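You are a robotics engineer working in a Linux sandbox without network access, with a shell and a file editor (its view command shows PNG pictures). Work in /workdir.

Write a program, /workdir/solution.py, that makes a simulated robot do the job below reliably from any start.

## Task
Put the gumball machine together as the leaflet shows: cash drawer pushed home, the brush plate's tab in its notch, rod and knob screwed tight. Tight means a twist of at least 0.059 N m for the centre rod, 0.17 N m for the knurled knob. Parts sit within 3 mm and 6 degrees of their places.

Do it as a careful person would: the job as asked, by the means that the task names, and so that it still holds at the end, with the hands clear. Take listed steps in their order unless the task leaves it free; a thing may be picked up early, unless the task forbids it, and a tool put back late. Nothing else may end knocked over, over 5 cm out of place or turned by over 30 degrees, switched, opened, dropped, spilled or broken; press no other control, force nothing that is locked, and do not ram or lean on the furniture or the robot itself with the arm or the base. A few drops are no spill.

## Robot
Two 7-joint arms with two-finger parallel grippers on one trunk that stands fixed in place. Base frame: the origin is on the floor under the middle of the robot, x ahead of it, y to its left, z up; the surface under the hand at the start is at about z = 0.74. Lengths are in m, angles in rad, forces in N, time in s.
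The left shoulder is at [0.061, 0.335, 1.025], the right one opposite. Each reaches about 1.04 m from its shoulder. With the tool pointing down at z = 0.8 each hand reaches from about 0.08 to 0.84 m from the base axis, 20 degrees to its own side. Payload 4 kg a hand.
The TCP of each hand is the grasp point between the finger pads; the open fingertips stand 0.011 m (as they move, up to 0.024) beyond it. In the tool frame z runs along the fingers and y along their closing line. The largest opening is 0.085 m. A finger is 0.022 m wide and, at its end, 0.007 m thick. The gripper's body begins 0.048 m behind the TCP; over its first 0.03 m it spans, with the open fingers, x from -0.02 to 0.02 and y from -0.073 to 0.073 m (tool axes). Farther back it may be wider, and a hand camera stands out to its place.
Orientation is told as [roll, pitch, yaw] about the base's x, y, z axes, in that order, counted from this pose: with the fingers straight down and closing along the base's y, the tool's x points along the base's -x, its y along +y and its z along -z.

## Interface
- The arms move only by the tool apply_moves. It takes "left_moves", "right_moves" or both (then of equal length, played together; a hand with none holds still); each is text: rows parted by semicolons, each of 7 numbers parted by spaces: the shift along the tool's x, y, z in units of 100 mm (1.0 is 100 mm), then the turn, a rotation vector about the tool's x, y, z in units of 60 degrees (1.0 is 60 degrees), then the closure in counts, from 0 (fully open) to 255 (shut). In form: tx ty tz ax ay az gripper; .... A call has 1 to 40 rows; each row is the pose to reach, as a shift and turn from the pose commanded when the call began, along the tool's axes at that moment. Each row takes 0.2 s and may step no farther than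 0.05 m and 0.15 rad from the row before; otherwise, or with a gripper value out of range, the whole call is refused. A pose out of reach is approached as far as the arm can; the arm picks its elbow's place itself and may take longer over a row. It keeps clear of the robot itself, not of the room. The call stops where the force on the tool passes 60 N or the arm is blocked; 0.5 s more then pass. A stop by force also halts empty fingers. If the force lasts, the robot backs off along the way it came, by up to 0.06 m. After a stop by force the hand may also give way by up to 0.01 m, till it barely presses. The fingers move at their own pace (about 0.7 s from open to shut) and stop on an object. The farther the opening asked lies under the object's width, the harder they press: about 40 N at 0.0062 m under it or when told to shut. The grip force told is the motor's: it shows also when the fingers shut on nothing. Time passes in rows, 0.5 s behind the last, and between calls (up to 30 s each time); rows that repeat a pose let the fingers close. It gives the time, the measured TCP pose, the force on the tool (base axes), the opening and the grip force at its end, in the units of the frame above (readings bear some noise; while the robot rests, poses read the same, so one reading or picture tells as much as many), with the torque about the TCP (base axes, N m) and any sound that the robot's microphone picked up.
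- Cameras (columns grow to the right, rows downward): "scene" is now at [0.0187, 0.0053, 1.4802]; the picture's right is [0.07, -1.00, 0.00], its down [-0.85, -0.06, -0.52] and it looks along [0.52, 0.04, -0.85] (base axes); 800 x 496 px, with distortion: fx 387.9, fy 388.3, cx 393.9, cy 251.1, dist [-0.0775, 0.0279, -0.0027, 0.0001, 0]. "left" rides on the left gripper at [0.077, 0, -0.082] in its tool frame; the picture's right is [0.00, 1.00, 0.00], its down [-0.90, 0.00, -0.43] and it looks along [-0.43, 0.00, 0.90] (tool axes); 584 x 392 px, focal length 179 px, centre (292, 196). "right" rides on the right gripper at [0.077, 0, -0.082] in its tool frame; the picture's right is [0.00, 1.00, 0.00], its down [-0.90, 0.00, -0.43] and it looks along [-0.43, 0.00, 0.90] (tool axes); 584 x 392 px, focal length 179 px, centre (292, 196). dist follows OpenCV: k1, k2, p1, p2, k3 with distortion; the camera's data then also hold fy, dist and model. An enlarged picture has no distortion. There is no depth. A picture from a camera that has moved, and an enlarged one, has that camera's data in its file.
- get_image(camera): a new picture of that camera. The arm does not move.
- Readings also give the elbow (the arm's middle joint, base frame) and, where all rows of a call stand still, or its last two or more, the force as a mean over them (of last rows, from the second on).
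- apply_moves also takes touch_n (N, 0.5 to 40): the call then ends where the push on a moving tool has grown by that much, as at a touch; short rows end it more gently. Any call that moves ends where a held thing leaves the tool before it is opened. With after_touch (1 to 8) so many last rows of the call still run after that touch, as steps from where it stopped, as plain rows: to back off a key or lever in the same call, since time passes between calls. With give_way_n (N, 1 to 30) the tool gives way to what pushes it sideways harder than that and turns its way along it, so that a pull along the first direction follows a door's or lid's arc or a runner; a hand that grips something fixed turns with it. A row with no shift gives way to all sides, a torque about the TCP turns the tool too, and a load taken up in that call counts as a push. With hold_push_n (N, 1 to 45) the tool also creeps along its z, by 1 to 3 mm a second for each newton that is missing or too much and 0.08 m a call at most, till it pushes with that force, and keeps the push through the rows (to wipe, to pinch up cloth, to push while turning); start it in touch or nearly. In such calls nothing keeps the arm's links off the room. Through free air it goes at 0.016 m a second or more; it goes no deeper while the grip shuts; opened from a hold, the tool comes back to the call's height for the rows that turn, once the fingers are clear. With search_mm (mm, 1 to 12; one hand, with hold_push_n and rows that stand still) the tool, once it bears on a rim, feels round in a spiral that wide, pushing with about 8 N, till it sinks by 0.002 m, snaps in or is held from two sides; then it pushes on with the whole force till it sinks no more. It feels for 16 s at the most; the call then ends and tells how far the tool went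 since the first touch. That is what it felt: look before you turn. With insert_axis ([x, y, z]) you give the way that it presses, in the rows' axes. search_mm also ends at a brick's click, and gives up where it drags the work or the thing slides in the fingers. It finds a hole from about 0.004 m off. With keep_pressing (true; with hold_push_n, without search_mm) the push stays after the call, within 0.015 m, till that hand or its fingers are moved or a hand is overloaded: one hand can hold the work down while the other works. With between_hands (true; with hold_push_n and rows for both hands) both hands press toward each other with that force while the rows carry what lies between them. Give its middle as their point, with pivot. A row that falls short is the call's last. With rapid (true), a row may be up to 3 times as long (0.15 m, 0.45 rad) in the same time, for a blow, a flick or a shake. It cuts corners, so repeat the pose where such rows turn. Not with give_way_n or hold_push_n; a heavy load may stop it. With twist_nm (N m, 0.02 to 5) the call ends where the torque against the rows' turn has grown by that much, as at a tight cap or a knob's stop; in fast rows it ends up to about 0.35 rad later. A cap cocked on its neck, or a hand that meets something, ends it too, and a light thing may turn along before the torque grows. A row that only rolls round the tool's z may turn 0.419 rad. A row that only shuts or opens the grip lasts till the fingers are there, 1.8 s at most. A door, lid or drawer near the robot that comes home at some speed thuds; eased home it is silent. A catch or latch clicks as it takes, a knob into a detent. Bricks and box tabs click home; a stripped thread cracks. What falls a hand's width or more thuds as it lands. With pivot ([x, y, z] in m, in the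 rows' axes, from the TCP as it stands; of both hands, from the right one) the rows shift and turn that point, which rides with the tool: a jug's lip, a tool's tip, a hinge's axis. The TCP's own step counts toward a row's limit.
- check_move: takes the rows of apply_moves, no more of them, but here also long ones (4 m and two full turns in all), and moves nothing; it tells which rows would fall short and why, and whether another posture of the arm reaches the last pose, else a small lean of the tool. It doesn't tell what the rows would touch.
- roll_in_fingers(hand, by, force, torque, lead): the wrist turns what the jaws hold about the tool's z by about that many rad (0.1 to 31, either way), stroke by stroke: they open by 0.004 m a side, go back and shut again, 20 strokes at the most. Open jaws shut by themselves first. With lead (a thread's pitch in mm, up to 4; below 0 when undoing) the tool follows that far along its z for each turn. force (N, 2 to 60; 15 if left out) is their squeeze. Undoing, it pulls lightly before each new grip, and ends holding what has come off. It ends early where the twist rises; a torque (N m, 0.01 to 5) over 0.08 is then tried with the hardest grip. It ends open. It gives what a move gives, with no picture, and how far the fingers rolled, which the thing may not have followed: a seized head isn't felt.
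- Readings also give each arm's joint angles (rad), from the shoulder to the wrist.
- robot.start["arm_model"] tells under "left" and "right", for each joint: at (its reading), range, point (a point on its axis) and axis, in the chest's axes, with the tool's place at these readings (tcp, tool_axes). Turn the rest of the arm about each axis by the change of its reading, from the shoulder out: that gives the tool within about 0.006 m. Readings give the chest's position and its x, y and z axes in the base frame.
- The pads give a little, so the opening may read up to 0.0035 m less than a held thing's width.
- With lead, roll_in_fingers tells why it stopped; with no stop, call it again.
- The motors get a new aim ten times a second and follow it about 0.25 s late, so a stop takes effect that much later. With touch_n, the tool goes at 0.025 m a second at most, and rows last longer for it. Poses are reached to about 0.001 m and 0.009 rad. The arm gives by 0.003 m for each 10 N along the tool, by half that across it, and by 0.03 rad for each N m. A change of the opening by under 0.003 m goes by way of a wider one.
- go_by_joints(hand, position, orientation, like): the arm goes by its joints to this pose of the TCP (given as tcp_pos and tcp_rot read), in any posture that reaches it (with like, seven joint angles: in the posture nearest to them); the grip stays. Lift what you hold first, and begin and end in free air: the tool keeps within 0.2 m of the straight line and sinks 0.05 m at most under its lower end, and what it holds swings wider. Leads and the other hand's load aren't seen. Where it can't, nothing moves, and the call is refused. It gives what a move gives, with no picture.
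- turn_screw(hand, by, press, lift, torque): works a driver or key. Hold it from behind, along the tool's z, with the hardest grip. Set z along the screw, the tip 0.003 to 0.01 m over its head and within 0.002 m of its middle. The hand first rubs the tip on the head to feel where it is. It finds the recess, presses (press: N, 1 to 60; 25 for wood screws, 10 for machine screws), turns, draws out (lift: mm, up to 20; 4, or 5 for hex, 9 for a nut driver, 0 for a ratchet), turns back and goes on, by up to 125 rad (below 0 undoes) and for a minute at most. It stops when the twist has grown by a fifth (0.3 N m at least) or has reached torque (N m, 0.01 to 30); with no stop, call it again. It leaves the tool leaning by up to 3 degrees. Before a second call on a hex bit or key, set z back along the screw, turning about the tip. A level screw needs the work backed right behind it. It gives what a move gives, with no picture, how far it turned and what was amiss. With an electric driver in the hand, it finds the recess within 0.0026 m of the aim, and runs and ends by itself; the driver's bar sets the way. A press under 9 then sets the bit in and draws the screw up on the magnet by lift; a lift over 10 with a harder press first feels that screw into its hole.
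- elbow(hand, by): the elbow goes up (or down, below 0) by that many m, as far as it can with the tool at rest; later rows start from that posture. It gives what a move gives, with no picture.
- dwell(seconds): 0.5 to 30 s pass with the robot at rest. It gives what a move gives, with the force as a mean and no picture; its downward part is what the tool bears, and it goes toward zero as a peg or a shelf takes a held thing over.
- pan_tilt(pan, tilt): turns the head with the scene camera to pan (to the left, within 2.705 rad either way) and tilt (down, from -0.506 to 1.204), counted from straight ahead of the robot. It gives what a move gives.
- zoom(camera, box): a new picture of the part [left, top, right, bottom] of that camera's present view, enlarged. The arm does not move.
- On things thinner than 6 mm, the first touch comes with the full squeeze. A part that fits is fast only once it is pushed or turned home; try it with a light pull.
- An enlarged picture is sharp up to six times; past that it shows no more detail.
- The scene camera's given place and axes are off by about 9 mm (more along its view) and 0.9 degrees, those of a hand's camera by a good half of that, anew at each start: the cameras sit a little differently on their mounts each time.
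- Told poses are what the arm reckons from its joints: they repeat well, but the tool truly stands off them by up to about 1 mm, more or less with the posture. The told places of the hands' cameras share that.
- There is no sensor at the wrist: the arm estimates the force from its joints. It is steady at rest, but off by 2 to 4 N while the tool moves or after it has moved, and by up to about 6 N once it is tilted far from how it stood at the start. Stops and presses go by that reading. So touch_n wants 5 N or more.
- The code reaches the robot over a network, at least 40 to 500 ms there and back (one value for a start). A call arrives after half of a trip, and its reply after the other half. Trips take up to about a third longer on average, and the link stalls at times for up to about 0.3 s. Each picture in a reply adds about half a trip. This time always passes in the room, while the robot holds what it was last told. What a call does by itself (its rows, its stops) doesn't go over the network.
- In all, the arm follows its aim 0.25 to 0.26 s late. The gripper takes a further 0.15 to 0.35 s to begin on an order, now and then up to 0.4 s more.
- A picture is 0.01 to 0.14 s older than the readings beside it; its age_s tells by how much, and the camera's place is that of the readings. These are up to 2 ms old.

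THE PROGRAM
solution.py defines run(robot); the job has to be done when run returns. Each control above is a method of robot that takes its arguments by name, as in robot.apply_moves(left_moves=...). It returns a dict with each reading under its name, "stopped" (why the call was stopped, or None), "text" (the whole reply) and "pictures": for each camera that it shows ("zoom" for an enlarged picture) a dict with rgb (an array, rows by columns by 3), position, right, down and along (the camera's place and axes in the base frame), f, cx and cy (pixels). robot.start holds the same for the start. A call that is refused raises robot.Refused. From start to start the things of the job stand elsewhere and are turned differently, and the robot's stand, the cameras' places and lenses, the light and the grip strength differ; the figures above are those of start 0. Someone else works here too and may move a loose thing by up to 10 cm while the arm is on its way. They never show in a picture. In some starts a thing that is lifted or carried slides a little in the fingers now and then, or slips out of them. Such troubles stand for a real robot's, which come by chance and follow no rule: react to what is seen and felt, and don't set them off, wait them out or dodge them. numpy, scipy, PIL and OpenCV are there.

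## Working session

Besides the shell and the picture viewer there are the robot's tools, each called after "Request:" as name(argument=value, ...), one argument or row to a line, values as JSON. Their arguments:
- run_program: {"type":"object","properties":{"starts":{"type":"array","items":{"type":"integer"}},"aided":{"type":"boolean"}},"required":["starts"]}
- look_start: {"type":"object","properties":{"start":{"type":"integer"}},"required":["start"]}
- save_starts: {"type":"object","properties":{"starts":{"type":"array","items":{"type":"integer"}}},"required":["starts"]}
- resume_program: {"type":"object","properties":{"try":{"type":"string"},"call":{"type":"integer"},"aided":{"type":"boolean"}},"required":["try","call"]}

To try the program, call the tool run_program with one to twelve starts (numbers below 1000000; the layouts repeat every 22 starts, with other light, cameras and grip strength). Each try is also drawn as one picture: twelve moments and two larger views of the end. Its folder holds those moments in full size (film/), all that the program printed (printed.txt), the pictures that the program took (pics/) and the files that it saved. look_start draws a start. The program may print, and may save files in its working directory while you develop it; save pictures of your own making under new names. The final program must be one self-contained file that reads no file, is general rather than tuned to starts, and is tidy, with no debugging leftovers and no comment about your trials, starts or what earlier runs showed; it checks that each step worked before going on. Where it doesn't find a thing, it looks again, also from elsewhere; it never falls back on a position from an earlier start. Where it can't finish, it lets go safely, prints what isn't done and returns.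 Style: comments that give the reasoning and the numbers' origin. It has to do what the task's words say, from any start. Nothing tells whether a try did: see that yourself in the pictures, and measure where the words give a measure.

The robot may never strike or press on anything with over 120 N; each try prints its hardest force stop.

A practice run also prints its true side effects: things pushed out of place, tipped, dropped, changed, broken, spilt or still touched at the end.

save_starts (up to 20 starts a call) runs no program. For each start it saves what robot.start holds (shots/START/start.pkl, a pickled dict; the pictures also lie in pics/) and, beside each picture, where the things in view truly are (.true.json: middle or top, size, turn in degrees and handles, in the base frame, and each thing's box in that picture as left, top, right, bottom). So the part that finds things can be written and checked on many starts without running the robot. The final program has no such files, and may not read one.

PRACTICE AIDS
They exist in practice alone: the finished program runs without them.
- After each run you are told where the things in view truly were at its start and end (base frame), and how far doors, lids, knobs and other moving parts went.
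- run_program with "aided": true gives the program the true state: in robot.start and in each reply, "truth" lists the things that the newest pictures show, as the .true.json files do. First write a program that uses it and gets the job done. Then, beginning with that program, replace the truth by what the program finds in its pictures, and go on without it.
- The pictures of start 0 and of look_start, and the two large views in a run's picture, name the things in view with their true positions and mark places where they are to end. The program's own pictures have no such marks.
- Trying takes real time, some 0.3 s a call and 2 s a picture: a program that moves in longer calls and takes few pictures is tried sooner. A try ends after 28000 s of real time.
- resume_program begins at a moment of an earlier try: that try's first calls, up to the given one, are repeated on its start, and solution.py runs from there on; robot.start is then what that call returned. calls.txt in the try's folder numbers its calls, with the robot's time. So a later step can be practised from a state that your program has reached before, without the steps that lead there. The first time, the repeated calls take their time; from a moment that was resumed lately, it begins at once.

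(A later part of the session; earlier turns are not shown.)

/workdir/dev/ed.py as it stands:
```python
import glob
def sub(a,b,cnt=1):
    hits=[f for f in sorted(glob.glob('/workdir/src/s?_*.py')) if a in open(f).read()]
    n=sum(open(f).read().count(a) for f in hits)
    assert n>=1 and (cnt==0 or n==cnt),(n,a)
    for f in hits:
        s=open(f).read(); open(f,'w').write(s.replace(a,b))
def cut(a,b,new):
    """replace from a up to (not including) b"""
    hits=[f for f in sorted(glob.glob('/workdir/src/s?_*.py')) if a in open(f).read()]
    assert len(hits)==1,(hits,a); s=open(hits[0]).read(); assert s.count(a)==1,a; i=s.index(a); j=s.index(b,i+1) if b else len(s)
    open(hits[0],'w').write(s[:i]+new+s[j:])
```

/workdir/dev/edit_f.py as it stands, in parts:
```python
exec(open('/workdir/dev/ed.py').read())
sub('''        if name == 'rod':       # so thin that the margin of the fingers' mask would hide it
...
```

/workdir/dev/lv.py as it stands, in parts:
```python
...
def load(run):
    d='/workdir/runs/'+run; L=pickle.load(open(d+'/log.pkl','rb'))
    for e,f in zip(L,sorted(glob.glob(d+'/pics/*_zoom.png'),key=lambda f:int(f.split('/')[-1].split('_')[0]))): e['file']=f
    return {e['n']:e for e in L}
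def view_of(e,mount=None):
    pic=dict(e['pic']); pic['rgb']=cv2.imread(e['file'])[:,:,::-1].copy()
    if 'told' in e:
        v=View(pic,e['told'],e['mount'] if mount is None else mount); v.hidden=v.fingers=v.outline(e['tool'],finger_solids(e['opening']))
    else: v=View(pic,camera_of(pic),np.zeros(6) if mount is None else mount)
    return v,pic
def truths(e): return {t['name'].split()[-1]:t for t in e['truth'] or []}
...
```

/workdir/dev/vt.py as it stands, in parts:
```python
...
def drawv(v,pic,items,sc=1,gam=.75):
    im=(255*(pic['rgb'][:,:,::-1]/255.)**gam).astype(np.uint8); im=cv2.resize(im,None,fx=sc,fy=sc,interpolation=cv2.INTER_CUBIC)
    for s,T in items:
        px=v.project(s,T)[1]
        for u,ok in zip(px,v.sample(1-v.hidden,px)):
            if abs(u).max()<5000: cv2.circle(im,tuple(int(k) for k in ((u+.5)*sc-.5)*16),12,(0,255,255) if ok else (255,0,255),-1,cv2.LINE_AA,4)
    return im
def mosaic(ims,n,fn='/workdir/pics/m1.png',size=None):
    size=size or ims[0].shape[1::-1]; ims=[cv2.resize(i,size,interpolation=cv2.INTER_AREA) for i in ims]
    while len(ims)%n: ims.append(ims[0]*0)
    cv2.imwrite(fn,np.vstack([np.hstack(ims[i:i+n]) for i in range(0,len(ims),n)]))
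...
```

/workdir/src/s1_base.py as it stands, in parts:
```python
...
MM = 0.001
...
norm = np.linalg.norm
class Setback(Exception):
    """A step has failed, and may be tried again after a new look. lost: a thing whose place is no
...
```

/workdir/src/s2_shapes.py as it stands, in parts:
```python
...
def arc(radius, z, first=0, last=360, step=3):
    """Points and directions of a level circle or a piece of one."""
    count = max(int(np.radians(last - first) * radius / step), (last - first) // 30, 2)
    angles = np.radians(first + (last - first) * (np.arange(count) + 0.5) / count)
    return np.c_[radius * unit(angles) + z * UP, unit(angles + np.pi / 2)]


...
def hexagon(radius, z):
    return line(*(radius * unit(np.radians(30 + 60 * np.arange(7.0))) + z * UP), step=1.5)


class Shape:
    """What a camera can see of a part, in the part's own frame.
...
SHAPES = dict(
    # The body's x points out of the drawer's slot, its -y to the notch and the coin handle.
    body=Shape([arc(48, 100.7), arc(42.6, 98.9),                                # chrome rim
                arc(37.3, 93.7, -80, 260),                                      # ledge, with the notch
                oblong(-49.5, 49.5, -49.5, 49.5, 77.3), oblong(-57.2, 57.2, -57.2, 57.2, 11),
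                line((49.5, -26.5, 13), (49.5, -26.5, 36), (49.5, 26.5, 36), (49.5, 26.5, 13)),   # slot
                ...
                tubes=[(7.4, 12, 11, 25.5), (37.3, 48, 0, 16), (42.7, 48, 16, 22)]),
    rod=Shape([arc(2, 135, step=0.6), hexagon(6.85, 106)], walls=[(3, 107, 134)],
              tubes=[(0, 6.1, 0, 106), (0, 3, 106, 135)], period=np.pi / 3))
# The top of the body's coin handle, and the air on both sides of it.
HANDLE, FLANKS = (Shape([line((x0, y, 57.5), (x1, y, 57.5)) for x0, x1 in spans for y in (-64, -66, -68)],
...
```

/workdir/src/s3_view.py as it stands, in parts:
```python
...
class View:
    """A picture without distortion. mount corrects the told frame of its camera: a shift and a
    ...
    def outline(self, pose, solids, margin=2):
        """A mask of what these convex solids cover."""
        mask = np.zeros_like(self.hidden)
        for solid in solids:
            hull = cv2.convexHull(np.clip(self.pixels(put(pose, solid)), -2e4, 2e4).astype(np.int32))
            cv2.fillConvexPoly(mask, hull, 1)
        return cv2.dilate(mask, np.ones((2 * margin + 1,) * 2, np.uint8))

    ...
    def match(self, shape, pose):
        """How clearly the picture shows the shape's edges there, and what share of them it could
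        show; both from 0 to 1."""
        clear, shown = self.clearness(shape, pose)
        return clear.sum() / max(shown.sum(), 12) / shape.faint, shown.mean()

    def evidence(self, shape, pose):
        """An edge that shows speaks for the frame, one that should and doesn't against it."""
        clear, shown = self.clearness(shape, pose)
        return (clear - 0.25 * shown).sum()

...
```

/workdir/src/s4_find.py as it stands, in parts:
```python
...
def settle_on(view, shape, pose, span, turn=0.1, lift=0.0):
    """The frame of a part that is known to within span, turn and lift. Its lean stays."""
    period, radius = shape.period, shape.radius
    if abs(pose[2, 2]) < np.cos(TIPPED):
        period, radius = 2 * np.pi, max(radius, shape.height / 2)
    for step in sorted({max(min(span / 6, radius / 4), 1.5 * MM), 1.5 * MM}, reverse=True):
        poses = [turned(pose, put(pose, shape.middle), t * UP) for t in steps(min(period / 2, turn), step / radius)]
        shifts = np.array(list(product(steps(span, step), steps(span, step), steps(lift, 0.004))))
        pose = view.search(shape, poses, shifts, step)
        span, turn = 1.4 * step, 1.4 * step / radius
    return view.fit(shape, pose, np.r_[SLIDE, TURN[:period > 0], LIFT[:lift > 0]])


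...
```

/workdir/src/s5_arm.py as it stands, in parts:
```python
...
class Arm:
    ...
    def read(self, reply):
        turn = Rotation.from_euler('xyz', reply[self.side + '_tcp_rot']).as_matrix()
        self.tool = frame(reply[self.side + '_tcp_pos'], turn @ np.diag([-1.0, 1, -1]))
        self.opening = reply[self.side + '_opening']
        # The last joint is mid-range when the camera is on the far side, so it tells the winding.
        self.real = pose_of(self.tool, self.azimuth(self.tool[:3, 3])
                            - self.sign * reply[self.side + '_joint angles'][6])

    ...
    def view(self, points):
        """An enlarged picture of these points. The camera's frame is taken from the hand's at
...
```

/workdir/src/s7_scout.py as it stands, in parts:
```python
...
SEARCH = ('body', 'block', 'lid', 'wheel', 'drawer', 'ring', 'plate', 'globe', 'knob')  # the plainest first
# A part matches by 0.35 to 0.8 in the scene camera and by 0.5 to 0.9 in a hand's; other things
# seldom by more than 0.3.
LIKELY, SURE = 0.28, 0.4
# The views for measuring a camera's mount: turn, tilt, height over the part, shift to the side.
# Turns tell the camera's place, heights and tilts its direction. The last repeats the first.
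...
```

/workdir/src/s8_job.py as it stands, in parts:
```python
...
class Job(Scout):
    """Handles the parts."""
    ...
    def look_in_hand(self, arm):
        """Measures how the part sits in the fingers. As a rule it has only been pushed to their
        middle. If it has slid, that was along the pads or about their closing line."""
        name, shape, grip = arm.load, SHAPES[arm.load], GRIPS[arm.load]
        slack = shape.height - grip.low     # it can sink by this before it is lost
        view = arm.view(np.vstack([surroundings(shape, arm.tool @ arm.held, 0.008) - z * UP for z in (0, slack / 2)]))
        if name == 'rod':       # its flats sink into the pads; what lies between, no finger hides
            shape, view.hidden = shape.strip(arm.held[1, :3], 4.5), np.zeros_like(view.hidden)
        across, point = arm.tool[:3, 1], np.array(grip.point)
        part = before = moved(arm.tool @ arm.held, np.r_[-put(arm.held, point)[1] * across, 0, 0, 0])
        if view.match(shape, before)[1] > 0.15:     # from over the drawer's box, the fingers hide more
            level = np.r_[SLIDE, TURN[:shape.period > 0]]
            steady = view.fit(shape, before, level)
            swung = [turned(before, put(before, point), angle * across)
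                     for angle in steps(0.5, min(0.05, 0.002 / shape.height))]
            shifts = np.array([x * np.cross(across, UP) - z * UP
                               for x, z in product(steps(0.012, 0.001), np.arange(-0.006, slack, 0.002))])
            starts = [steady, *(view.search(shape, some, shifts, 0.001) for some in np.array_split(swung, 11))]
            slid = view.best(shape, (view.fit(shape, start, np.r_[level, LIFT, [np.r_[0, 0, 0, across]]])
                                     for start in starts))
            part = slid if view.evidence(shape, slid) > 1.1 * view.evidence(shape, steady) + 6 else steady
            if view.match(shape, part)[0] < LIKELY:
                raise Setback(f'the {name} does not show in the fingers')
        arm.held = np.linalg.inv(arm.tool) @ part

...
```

View /workdir/pics/m1.png

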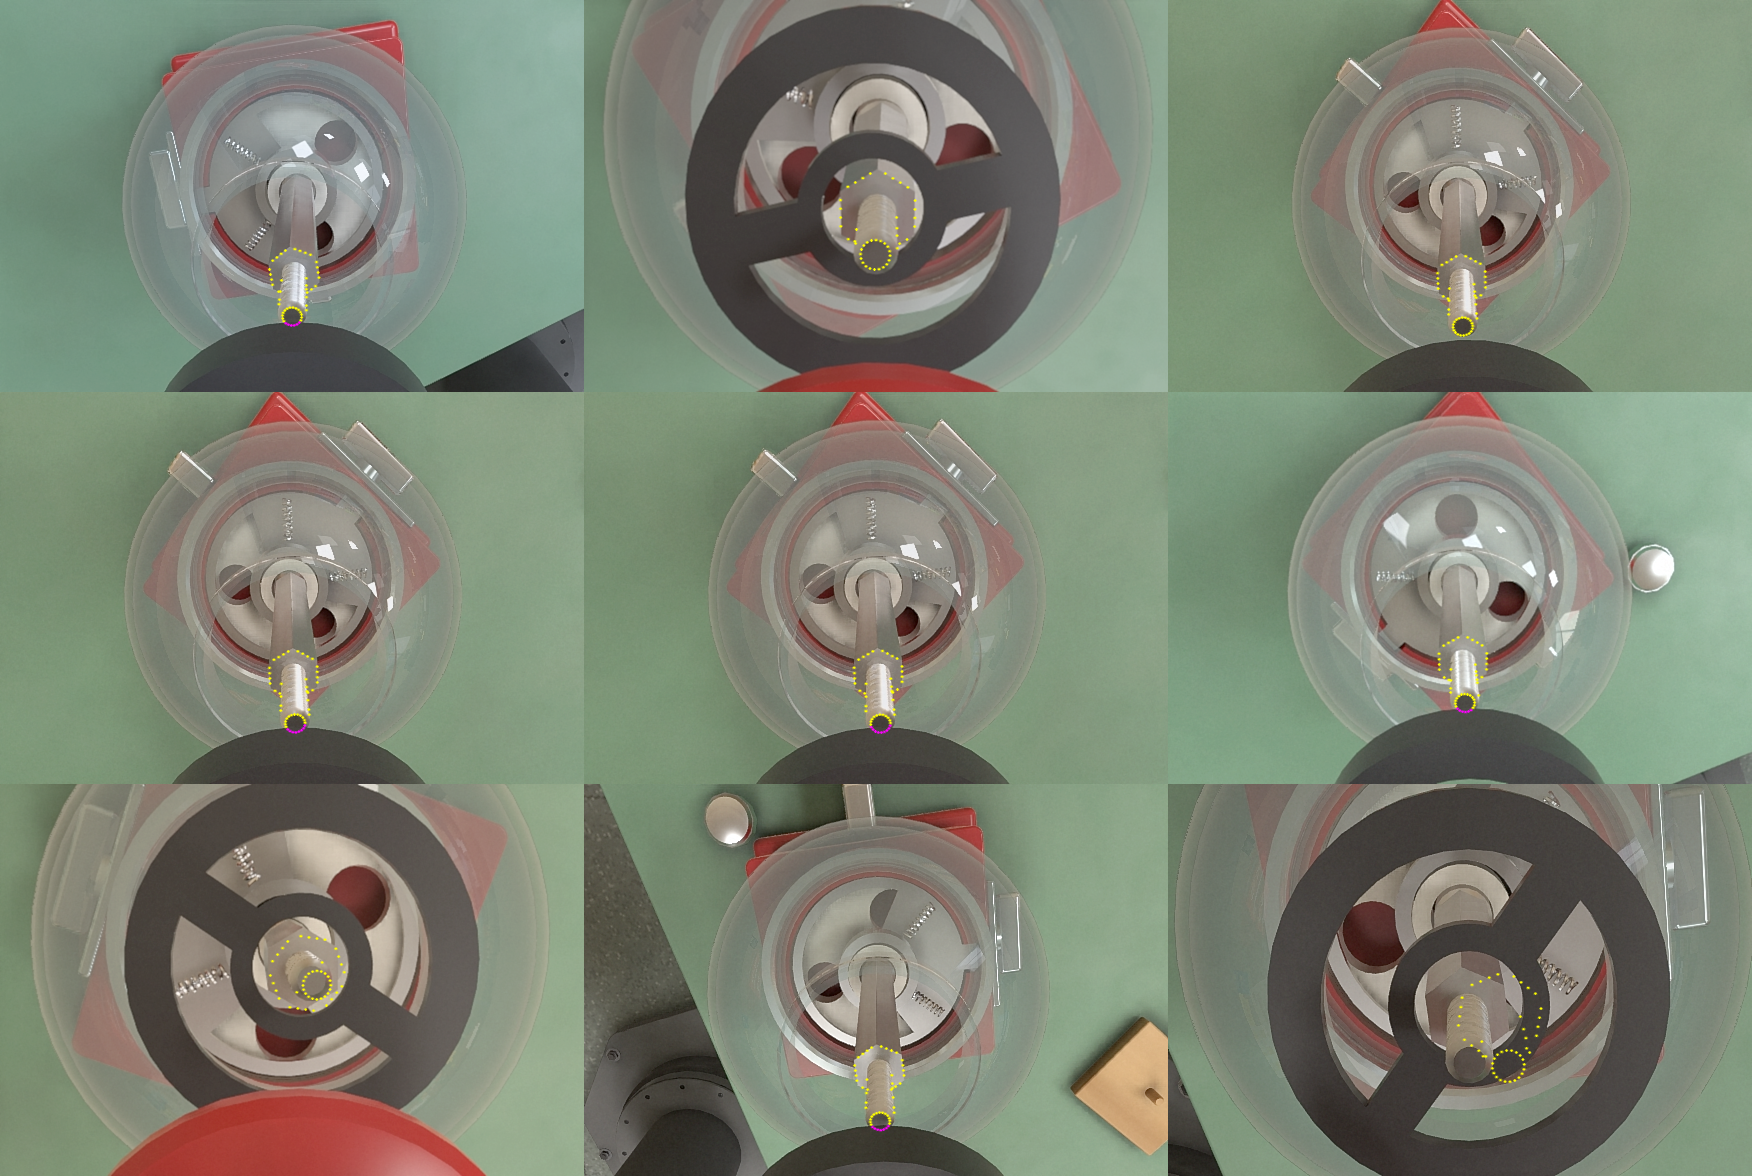

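```bash
cd /workdir; grep -n "rod=Shape" -A3 dev/src_021/s2_shapes.py; grep -n "sight rod" runs/021*/printed.txt; cat > dev/edit_g.py <<'EOF'
exec(open('/workdir/dev/ed.py').read())
sub('''    for step in sorted({max(min(span / 6, radius / 4), 1.5 * MM), 1.5 * MM}, reverse=True):
''','''    fine = min(1.5 * MM, radius / 8)
    for step in sorted({max(min(span / 6, radius / 4), fine), fine}, reverse=True):
''')
EOF
python3 dev/edit_g.py; cat > dev/v11.py <<'EOF'
exec(open('/workdir/dev/lv.py').read())
np.set_printoptions(precision=2,linewidth=250)
V=[]
for r in ('021_start22','021_start23','021_start29','021_start32'):
    for n,e in load(r).items():
        if e.get('why')=='sight' and e['load'] in ('ring','lid') or e.get('why')=='check' and e['fits'][0][0] in ('rod','ring','globe'):
            v,pic=view_of(e)
            if e['load']: v.hidden|=v.outline(e['tool']@e['held'],SHAPES[e['load']].solids)
            V.append((v,e['things']['rod'],truths(e).get('rod'),(e['load'] or 'c'+e['fits'][0][0])[:4]))
print(' '*14,' '.join('%4s'%x[3] for x in V))
tubes=SHAPES['rod'].tubes
M=dict(a=[arc(2, 135, step=0.6), hexagon(6.85, 106)],b=[arc(2, 135, step=0.6),arc(3,134,step=.8), hexagon(6.85, 106)],c=[arc(2, 135, step=1),arc(3,134,step=1), hexagon(6.85, 106)],d=[arc(2, 135, step=1), hexagon(6.85, 106)],e=[arc(2, 135, step=1),arc(3,134,step=1),arc(3,106.2,step=1), hexagon(6.85, 106)])
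for k,ed in M.items():
  for nw in (1,3):
    S=Shape(ed,walls=[(3,107+27*i/nw,107+27*(i+1)/nw) for i in range(nw)] if nw==1 else [(3,107+j,134+j-2) for j in (0,1,2)],tubes=tubes,period=np.pi/3); ms=[];er=[]
    for v,T,t,_ in V:
        U=settle_on(v,S,T,.006,np.inf); ms.append(v.match(S,U)[0]); er.append(norm(U[:2,3]-t['centre'][:2])*1000 if t else -1)
    print(k,nw,'match     ',' '.join('%4.2f'%x for x in ms)); print('    err       ',' '.join('%4.1f'%x for x in er))
EOF
python3 dev/v11.py
```

```text
138:    rod=Shape([arc(2, 135), hexagon(6.85, 106), hexagon(6.85, 0),
139-               *(line(6.85 * unit(a), 6.85 * unit(a) + 106 * UP) for a in np.radians(30 + 60 * np.arange(6)))],
140-              walls=[(3, 107, 134)], tubes=[(0, 6.2, 0, 106), (0, 3, 106, 135)], period=np.pi / 3),
141-    block=Shape([oblong(-35, 35, -30, 30, 11.7), oblong(-35, 35, -30, 30, 0)],
--
161:    rod=Shape([arc(2, 135), hexagon(6.85, 106)], walls=[(3, 107, 134)],
162-              tubes=[(0, 6.2, 0, 106), (0, 3, 106, 135)], period=np.pi / 3))
163-# The top of the body's coin handle, and the air on both sides of it.
164-HANDLE, FLANKS = (Shape([line((x0, y, 57.5), (x1, y, 57.5)) for x0, x1 in spans for y in (-64, -66, -68)],
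runs/021_start22/printed.txt:87:[262 753s]   sight rod m 0.60/1.00 lean 0.0 err [ 0.2 -0.4  0. ] y-0.9 tt0
runs/021_start29/printed.txt:115:[326 795s]   sight rod m 0.58/1.00 lean 0.0 err [ 1.1 -0.5  0. ] y0.5 tt0
runs/021_start32/printed.txt:135:[396 971s]   sight rod m 0.43/1.00 lean 0.0 err [-0.3 -0.3  0. ] y-27.2 tt0
               crod cglo ring crin  lid crod cglo ring ring ring crin crod cglo ring crin  lid crod cglo ring crin  lid
a 1 match      0.82 0.66 0.58 0.57 0.40 0.72 0.55 0.62 0.57 0.58 0.58 0.64 0.45 0.49 0.57 0.47 0.70 0.46 0.58 0.78 0.39
    err         0.5  0.6  1.0  0.9  0.4  0.5  0.2  0.3  0.3  0.4  0.4  0.5  0.4  0.6  0.4  1.2  1.1  1.2  0.4  0.5  0.5
a 3 match      0.82 0.67 0.61 0.61 0.47 0.76 0.57 0.63 0.63 0.63 0.65 0.67 0.44 0.53 0.58 0.46 0.69 0.47 0.63 0.74 0.42
    err         0.5  0.6  1.0  0.9  0.4  0.5  0.2  0.3  0.3  0.4  0.4  0.5  0.4  0.6  0.4  1.2  1.1  1.2  0.4  0.5  0.5
b 1 match      0.69 0.60 0.50 0.52 0.36 0.63 0.48 0.53 0.46 0.46 0.49 0.55 0.40 0.40 0.54 0.44 0.46 0.46 0.49 0.59 0.33
    err         0.5  0.7  1.0  0.9  0.4  0.5  0.2  0.4  0.4  0.4  0.4  0.5  0.4  0.6  0.4  1.2  1.1  1.2  0.3  0.4  0.4
b 3 match      0.73 0.64 0.54 0.56 0.40 0.70 0.50 0.56 0.54 0.56 0.56 0.64 0.40 0.46 0.56 0.28 0.50 0.45 0.55 0.63 0.36
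    err         0.5  0.7  1.0  0.9  0.4  0.5  0.2  0.4  0.4  0.4  0.4  0.5  0.4  0.6  0.4  1.5  1.1  1.2  0.3  0.4  0.4
c 1 match      0.69 0.62 0.52 0.55 0.35 0.66 0.47 0.50 0.43 0.44 0.51 0.61 0.36 0.40 0.56 0.29 0.57 0.47 0.52 0.60 0.33
    err         0.5  0.7  1.0  0.9  0.4  0.5  0.2  0.4  0.4  0.4  0.4  0.5  0.4  0.6  0.4  1.8  1.1  1.2  0.3  0.4  0.4
c 3 match      0.73 0.65 0.56 0.58 0.44 0.73 0.49 0.55 0.54 0.55 0.60 0.67 0.38 0.46 0.57 0.29 0.61 0.45 0.56 0.63 0.36
    err         0.5  0.7  1.0  0.9  0.4  0.5  0.2  0.4  0.4  0.4  0.4  0.5  0.4  0.6  0.4  1.8  1.1  1.2  0.3  0.4  0.4
d 1 match      0.80 0.68 0.59 0.58 0.55 0.74 0.52 0.58 0.56 0.56 0.62 0.65 0.43 0.47 0.59 0.50 0.71 0.48 0.59 0.74 0.41
    err         0.5  0.6  1.0  0.9  0.4  0.5  0.2  0.3  0.3  0.4  0.4  0.5  0.4  0.6  0.4  1.2  1.1  1.2  0.3  0.4  0.5
d 3 match      0.81 0.70 0.62 0.62 0.64 0.79 0.56 0.61 0.61 0.60 0.69 0.71 0.43 0.52 0.59 0.49 0.69 0.49 0.62 0.74 0.42
    err         0.5  0.6  1.0  0.9  0.4  0.5  0.2  0.4  0.3  0.4  0.4  0.5  0.4  0.6  0.4  1.2  1.1  1.2  0.3  0.4  0.5
e 1 match      0.67 0.62 0.58 0.56 0.42 0.65 0.50 0.52 0.50 0.52 0.53 0.62 0.41 0.46 0.58 0.26 0.49 0.45 0.49 0.60 0.37
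    err         0.5  0.7  1.0  0.9  0.4  0.5  0.2  0.4  0.3  0.4  0.4  0.5  0.4  0.6  0.4  1.7  1.1  1.2  0.4  0.4  0.4
e 3 match      0.71 0.67 0.58 0.59 0.46 0.72 0.50 0.56 0.56 0.59 0.58 0.67 0.42 0.48 0.60 0.42 0.54 0.44 0.54 0.62 0.38
    err         0.5  0.7  1.0  0.9  0.4  0.5  0.2  0.4  0.3  0.4  0.4  0.5  0.4  0.6  0.4  1.2  1.1  1.2  0.3  0.4  0.4
```

```bash
cd /workdir; cat > dev/edit_h.py <<'EOF'
exec(open('/workdir/dev/ed.py').read())
sub('''    rod=Shape([arc(2, 135, step=0.6), hexagon(6.85, 106)], walls=[(3, 107, 134)],
              tubes=[(0, 6.1, 0, 106), (0, 3, 106, 135)], period=np.pi / 3))
''','''    rod=Shape([arc(2, 135, step=1), hexagon(6.85, 106)], walls=[(3, 107, 134)],
              tubes=[(0, 6.1, 0, 106), (0, 3, 106, 135)], period=np.pi / 3, faint=0.7))
''')
sub('''            if view.match(shape, part)[0] < LIKELY:
                raise Setback(f'the {name} does not show in the fingers')
''','''            if view.match(shape, part)[0] < FAINT:
                raise Setback(f'the {name} does not show in the fingers')
''')
sub('''# A part matches by 0.35 to 0.8 in the scene camera and by 0.5 to 0.9 in a hand's; other things
# seldom by more than 0.3.
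LIKELY, SURE = 0.28, 0.4
''','''# A part matches by 0.35 to 0.8 in the scene camera and by 0.5 to 0.9 in a hand's, less in the
# shade of the fingers; other things seldom by more than 0.3.
FAINT, LIKELY, SURE = 0.2, 0.28, 0.4
''')
sub("np.array_split(swung, 11)","np.array_split(swung, 21)")
EOF
python3 dev/edit_h.py; R="021_start22 021_start23 021_start29 021_start32"; P=rod,plate python3 dev/v8.py $R & python3 dev/v6.py check $R 020_start7 > /tmp/a.txt; wait; cat /tmp/a.txt
```

```text
021_start22 168 plate  m 0.68/0.59 y 0.1 dx -0.3 dz -0.0 yaw -0.1| 0.5/0.0° 0.5/0.0° 0.5/0.0° 0.5/0.0° 0.5s
021_start22 191 rod    m 0.57/1.00 y 0.0 dx 0.1 dz -0.0 yaw -0.7| 0.4/0.3° 0.4/0.3° 0.4/0.3° 0.4/0.3° 0.9s
021_start23 165 plate  m 0.60/0.69 y 0.1 dx -0.6 dz -0.0 yaw 0.1| 0.5/0.2° 0.5/0.2° 0.5/0.2° 0.5/0.2° 0.6s
021_start23 188 rod    m 0.50/1.00 y -0.1 dx -0.1 dz -0.0 yaw -1.0| 0.4/0.2° 0.4/0.2° 0.4/0.2° 0.4/0.2° 0.9s
021_start29 185 plate  m 0.55/0.61 y 0.1 dx -0.1 dz 0.0 yaw 0.0| 3.3/7.3° 0.7/3.4° 3.2/7.0° 3.1/7.1° 0.7s
021_start29 208 rod    m 0.36/1.00 y -0.0 dx -0.3 dz -0.2 yaw -2.0| 1.2/0.3° 1.2/0.3° 4.1/0.0° 1.2/0.3° 0.9s
021_start29 211 rod    m 0.39/1.00 y -0.1 dx -0.3 dz -0.2 yaw -2.8| 1.1/0.3° 1.1/0.4° 4.1/0.0° 2.3/0.4° 0.9s
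021_start29 228 rod    m 0.39/1.00 y -0.1 dx -0.6 dz -0.3 yaw -1.5| 0.6/0.2° 0.7/0.2° 0.6/0.2° 0.6/0.2° 1.0s
021_start32 248 plate  m 0.83/0.71 y -0.0 dx -0.1 dz -0.0 yaw 0.1| 0.1/0.2° 0.1/0.2° 0.1/0.2° 0.1/0.2° 0.6s
021_start32 265 plate  m 0.61/0.65 y -0.0 dx 0.4 dz -0.0 yaw -0.3| 0.2/0.0° 0.2/0.0° 0.2/0.0° 0.2/0.0° 0.6s
021_start32 288 rod    m 0.66/0.99 y -0.1 dx -0.5 dz 20.0 yaw -0.7| 0.1/0.0° 0.1/0.0° 0.1/0.0° 0.1/0.0° 0.9s
021_start32 297 rod    m 0.60/1.00 y -0.2 dx -1.3 dz 19.1 yaw 1.0| 1.6/0.8° 1.6/0.9° 1.7/0.9° 1.6/0.8° 0.9s
021_start22 155 wheel True m 0.83 ev 67 free ev 70 lean 0.1 dz 0.8  err [ 0.  -0.1 -0.2] tt 0 0.3s
021_start22 178 plate True m 0.68 ev 79 free ev 87 lean 0.1 dz 0.7  err [-1.8 -2.6  0. ] tt 0 0.5s
021_start22 203 rod True m 1.14 ev 25 free ev 24 lean 0.3 dz 1.6  err [ 0.2 -0.5 -0.5] tt 0 0.3s
021_start22 225 globe True m 0.71 ev 97 free ev 65 lean 0.2 dz 2.8  err [ 0.7 -0.   0.5] tt 0 0.8s
021_start22 247 ring True m 0.72 ev 85 free ev -5 lean 1.2 dz 130.3  err [0.1 0.  0. ] tt 0 0.6s
021_start22 268 lid True m 0.82 ev 77 free ev -16 lean 1.0 dz 40.3  err [-0.4  0.6  0. ] tt 0 0.4s
021_start22 296 knob True m 0.63 ev 24 free ev -15 lean 8.4 dz 92.6  err [ 0.2 -0.2 -0.3] tt 0 0.3s
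021_start23 152 wheel True m 0.76 ev 59 free ev -16 lean 0.7 dz 92.5  err [ 0.8 -0.4 -0.2] tt 0 0.4s
021_start23 175 plate True m 0.64 ev 72 free ev 74 lean 0.1 dz 0.5  err [-1.4  2.1  0. ] tt 0 0.5s
021_start23 210 rod True m 1.06 ev 23 free ev 23 lean 0.2 dz 0.2  err [-0.   0.5 -0.5] tt 0 0.3s
021_start23 232 globe True m 0.74 ev 105 free ev 115 lean 0.1 dz 1.0  err [ 0.2 -0.4  0.5] tt 0 0.7s
021_start23 272 ring False m 0.40 ev 27 free ev -2 lean 2.9 dz 113.1 LOOSE ev 79 lean 5.9 dz 2.8 err [ 0.4 -0.3 -3. ] tt 6 0.4s
021_start29 172 wheel True m 0.75 ev 58 free ev 62 lean 0.4 dz 1.0  err [-0.3 -0.3 -0.2] tt 0 0.3s
021_start29 195 plate True m 0.57 ev 59 free ev 67 lean 0.2 dz 1.0  err [ 0.7 -2.5  0. ] tt 0 0.5s
021_start29 250 rod True m 0.93 ev 17 free ev 17 lean 0.1 dz 1.6  err [-0.1 -0.5 -0.5] tt 0 0.3s
021_start29 289 globe True m 0.69 ev 91 free ev 73 lean 0.1 dz 2.8  err [-0.3  0.1  0.5] tt 0 0.8s
021_start29 311 ring True m 0.71 ev 82 free ev -6 lean 6.8 dz 129.5  err [ 0.1 -0.  -0. ] tt 0 0.6s
021_start29 332 lid True m 0.85 ev 77 free ev 79 lean 0.3 dz 0.7  err [ 0.9  0.  -0. ] tt 0 0.4s
021_start29 376 knob True m 0.70 ev 28 free ev -13 lean 8.8 dz 103.4  err [ 0.2 -0.7 -0.3] tt 0 0.3s
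021_start32 235 wheel True m 0.82 ev 67 free ev 69 lean 0.2 dz 0.4  err [ 0.6  0.8 -0.2] tt 0 0.3s
021_start32 275 plate True m 0.70 ev 84 free ev 89 lean 0.2 dz 0.7  err [-1.2  3.2  0. ] tt 0 0.5s
021_start32 320 rod True m 1.01 ev 21 free ev 21 lean 0.1 dz 0.5  err [ 0.9  0.6 -0.5] tt 0 0.3s
021_start32 359 globe True m 0.76 ev 108 free ev 88 lean 0.1 dz 1.4  err [1.3 0.7 0.5] tt 0 0.8s
021_start32 381 ring True m 0.69 ev 80 free ev -6 lean 1.5 dz 122.0  err [-0.5 -0.7  0. ] tt 0 0.6s
021_start32 402 lid True m 0.79 ev 72 free ev -12 lean 3.1 dz 52.9  err [-0.1 -0.7  0. ] tt 0 0.4s
020_start7 182 wheel True m 0.81 ev 65 free ev 66 lean 0.2 dz 0.2  err [-0.2 -0.2 -0.2] tt 0 0.3s
020_start7 251 plate True m 0.56 ev 58 free ev 59 lean 0.2 dz -0.0  err [-0.3 -2.4  0. ] tt 0 0.5s
```

```bash
cd /workdir; cat > dev/v12.py <<'EOF'
exec(open('/workdir/dev/lv.py').read())
np.set_printoptions(precision=1,linewidth=220)
class FA: pass
ims=[]
ob=View.best; rec={}
def best(self,shape,poses):
    poses=list(poses); b=ob(self,shape,poses); rec.update(shape=shape,slid=b,first=poses[0]); return b
View.best=best
for r in sys.argv[1:]:
    L=load(r)
    for n,e in L.items():
        if e.get('why')!='look_in_hand' or not e.get('fits'): continue
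        v,pic=view_of(e); nm=e['load']; rec.clear()
        a=FA(); a.load,a.held,a.tool=nm,e['held'],e['tool']; a.view=lambda p:v
        try: Job.__new__(Job).look_in_hand(a)
        except Setback: pass
        if not rec: continue
        S=rec['shape']; U=a.tool@a.held; W=rec['slid']; ang=np.degrees(np.arccos(np.clip(U[:3,2]@W[:3,2],-1,1))); d=norm((U-W)[:3,3])*1000
        if ang>1.5 or d>1.5:
            print(r,n,nm,'ev %.0f slid %.0f'%(v.evidence(S,U),v.evidence(S,W)),'ang %.1f d %.1f'%(ang,d))
            ims+=[drawv(v,pic,[(S,U)]),drawv(v,pic,[(S,W)])]
mosaic(ims[:12],4,size=(584,392))
EOF
python3 dev/v12.py 021_start22 021_start23 021_start29 021_start32 020_start0 020_start1 020_start7 020_start10 019_start9 018_start9
```

```text
021_start22 260 lid ev 57 slid 60 ang 1.6 d 1.1
021_start29 185 plate ev 35 slid 31 ang 7.2 d 3.3
021_start29 211 rod ev 14 slid 16 ang 0.4 d 1.7
021_start29 346 knob ev 14 slid 18 ang 0.5 d 2.1
020_start10 98 lid ev 57 slid 61 ang 1.8 d 0.5
019_start9 224 rod ev 17 slid 21 ang 0.0 d 1.6
019_start9 306 lid ev 57 slid 61 ang 1.7 d 0.5
019_start9 355 knob ev 11 slid 16 ang 5.4 d 6.0
019_start9 379 knob ev 13 slid 16 ang 5.1 d 6.4
019_start9 406 knob ev 12 slid 16 ang 5.0 d 6.5
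019_start9 433 knob ev 13 slid 16 ang 5.1 d 6.3
019_start9 457 knob ev 13 slid 16 ang 5.1 d 6.3
019_start9 481 knob ev 13 slid 16 ang 5.0 d 6.3
019_start9 505 knob ev 12 slid 16 ang 5.1 d 6.2
019_start9 529 knob ev 13 slid 16 ang 5.2 d 6.5
019_start9 553 knob ev 13 slid 15 ang 5.3 d 6.4
019_start9 577 knob ev 13 slid 15 ang 5.2 d 6.4
019_start9 601 knob ev 12 slid 15 ang 5.1 d 6.4
019_start9 625 knob ev 12 slid 15 ang 5.1 d 6.2
019_start9 649 knob ev 13 slid 15 ang 5.6 d 6.6
019_start9 673 knob ev 14 slid 15 ang 5.2 d 6.3Traceback (most recent call last):
  File "/workdir/dev/v12.py", line 10, in <module>
    L=load(r)
  File "<string>", line 5, in load
FileNotFoundError: [Errno 2] No such file or directory: '/workdir/runs/018_start9/log.pkl'
```

View /workdir/pics/m1.png

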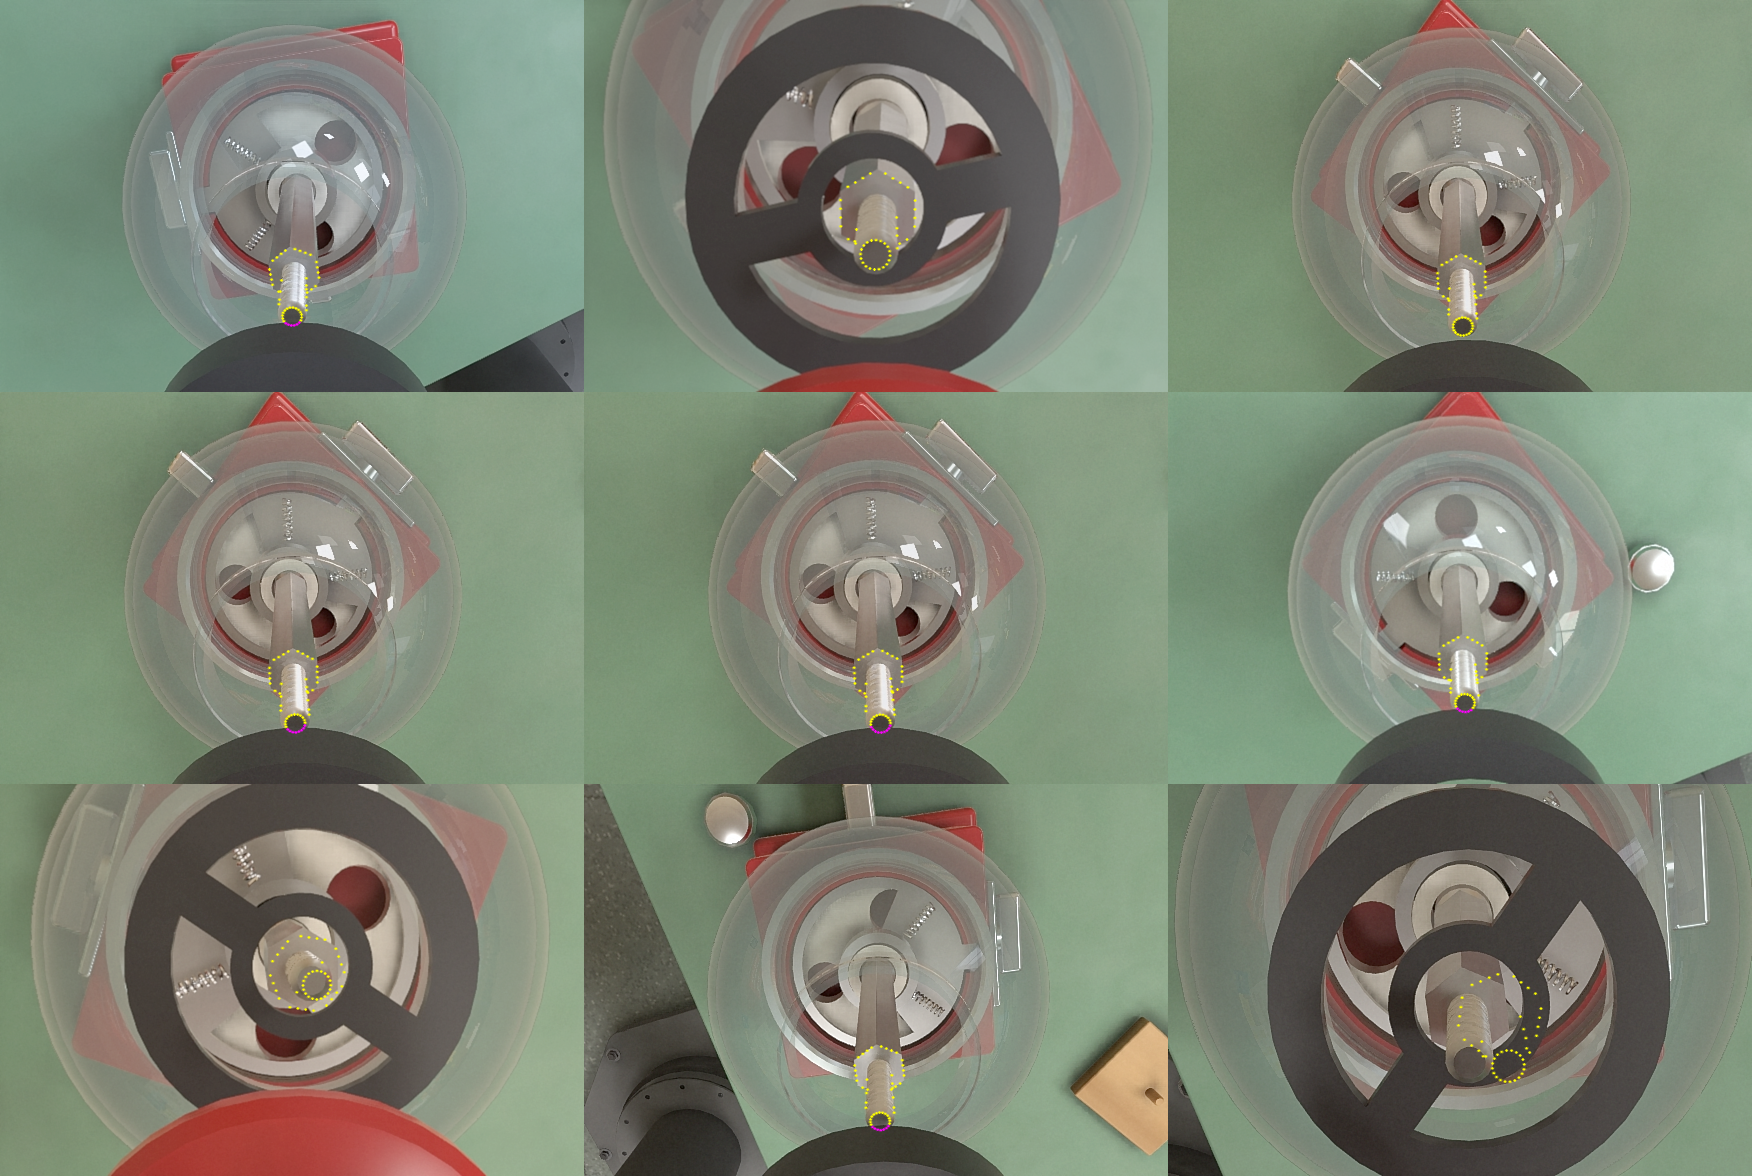

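```bash
cd /workdir; cat > dev/v13.py <<'EOF'
exec(open('/workdir/dev/lv.py').read())
np.set_printoptions(precision=2,linewidth=220)
class FA: pass
ims=[]
ob=View.best; rec={}
def best(self,shape,poses):
    poses=list(poses); b=ob(self,shape,poses); rec.update(shape=shape,slid=b,first=poses[0]); return b
View.best=best
V=[]
for r,n in (('019_start9',355),('021_start29',346),('021_start29',364),('021_start22',283),('021_start32',415)):
        e=load(r)[n]; v,pic=view_of(e); nm=e['load']; rec.clear()
        a=FA(); a.load,a.held,a.tool=nm,e['held'],e['tool']; a.view=lambda p:v
        Job.__new__(Job).look_in_hand(a)
        S=rec['shape']; U=a.tool@a.held; W=rec['slid']; V.append((v,U))
        if len(ims)<9: ims+=[drawv(v,pic,[]),drawv(v,pic,[(S,U)]),drawv(v,pic,[(S,W)])]
mosaic(ims,3,size=(584,392))
for r,n in (('021_start29',339),('021_start22',275),('021_start32',408),('021_start22',296),('021_start29',376)):
        e=load(r)[n]; v,pic=view_of(e); V.append((v,e['fits'][0][2]))
for r,z in ((12.28,4.1),(12.28,14.1),(10.45,16.9),(8,0),(11.5,15.5),(9,17.3),(7,17.3)):
    S=Shape([arc(r,z,step=1)],tubes=SHAPES['knob'].tubes); print(r,z,np.array([v.match(S,T)[0] for v,T in V]))
EOF
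python3 dev/v13.py
```

```text
12.28 4.1 [0.04 0.67 0.46 0.67 0.67 0.71 0.55 0.77 0.41 0.52]
12.28 14.1 [0.7  0.54 0.54 0.49 0.25 0.51 0.71 0.67 0.88 0.92]
10.45 16.9 [0.63 0.65 0.63 0.64 0.82 0.85 0.79 0.65 0.48 0.57]
8 0 [0.   0.35 0.   0.   0.69 0.   0.   0.   0.   0.  ]
11.5 15.5 [ 0.27 -0.11  0.27  0.28 -0.14  0.45  0.45  0.23  0.41  0.4 ]
9 17.3 [ 0.06  0.15 -0.04  0.11  0.22 -0.1  -0.06 -0.15 -0.05 -0.13]
7 17.3 [ 0.1   0.14  0.22  0.16  0.3  -0.17 -0.06 -0.14 -0.16 -0.1 ]<string>:146: RuntimeWarning: Mean of empty slice.
numpy/_core/_methods.py:144: RuntimeWarning: invalid value encountered in scalar divide
  ret = ret.dtype.type(ret / rcount)
```

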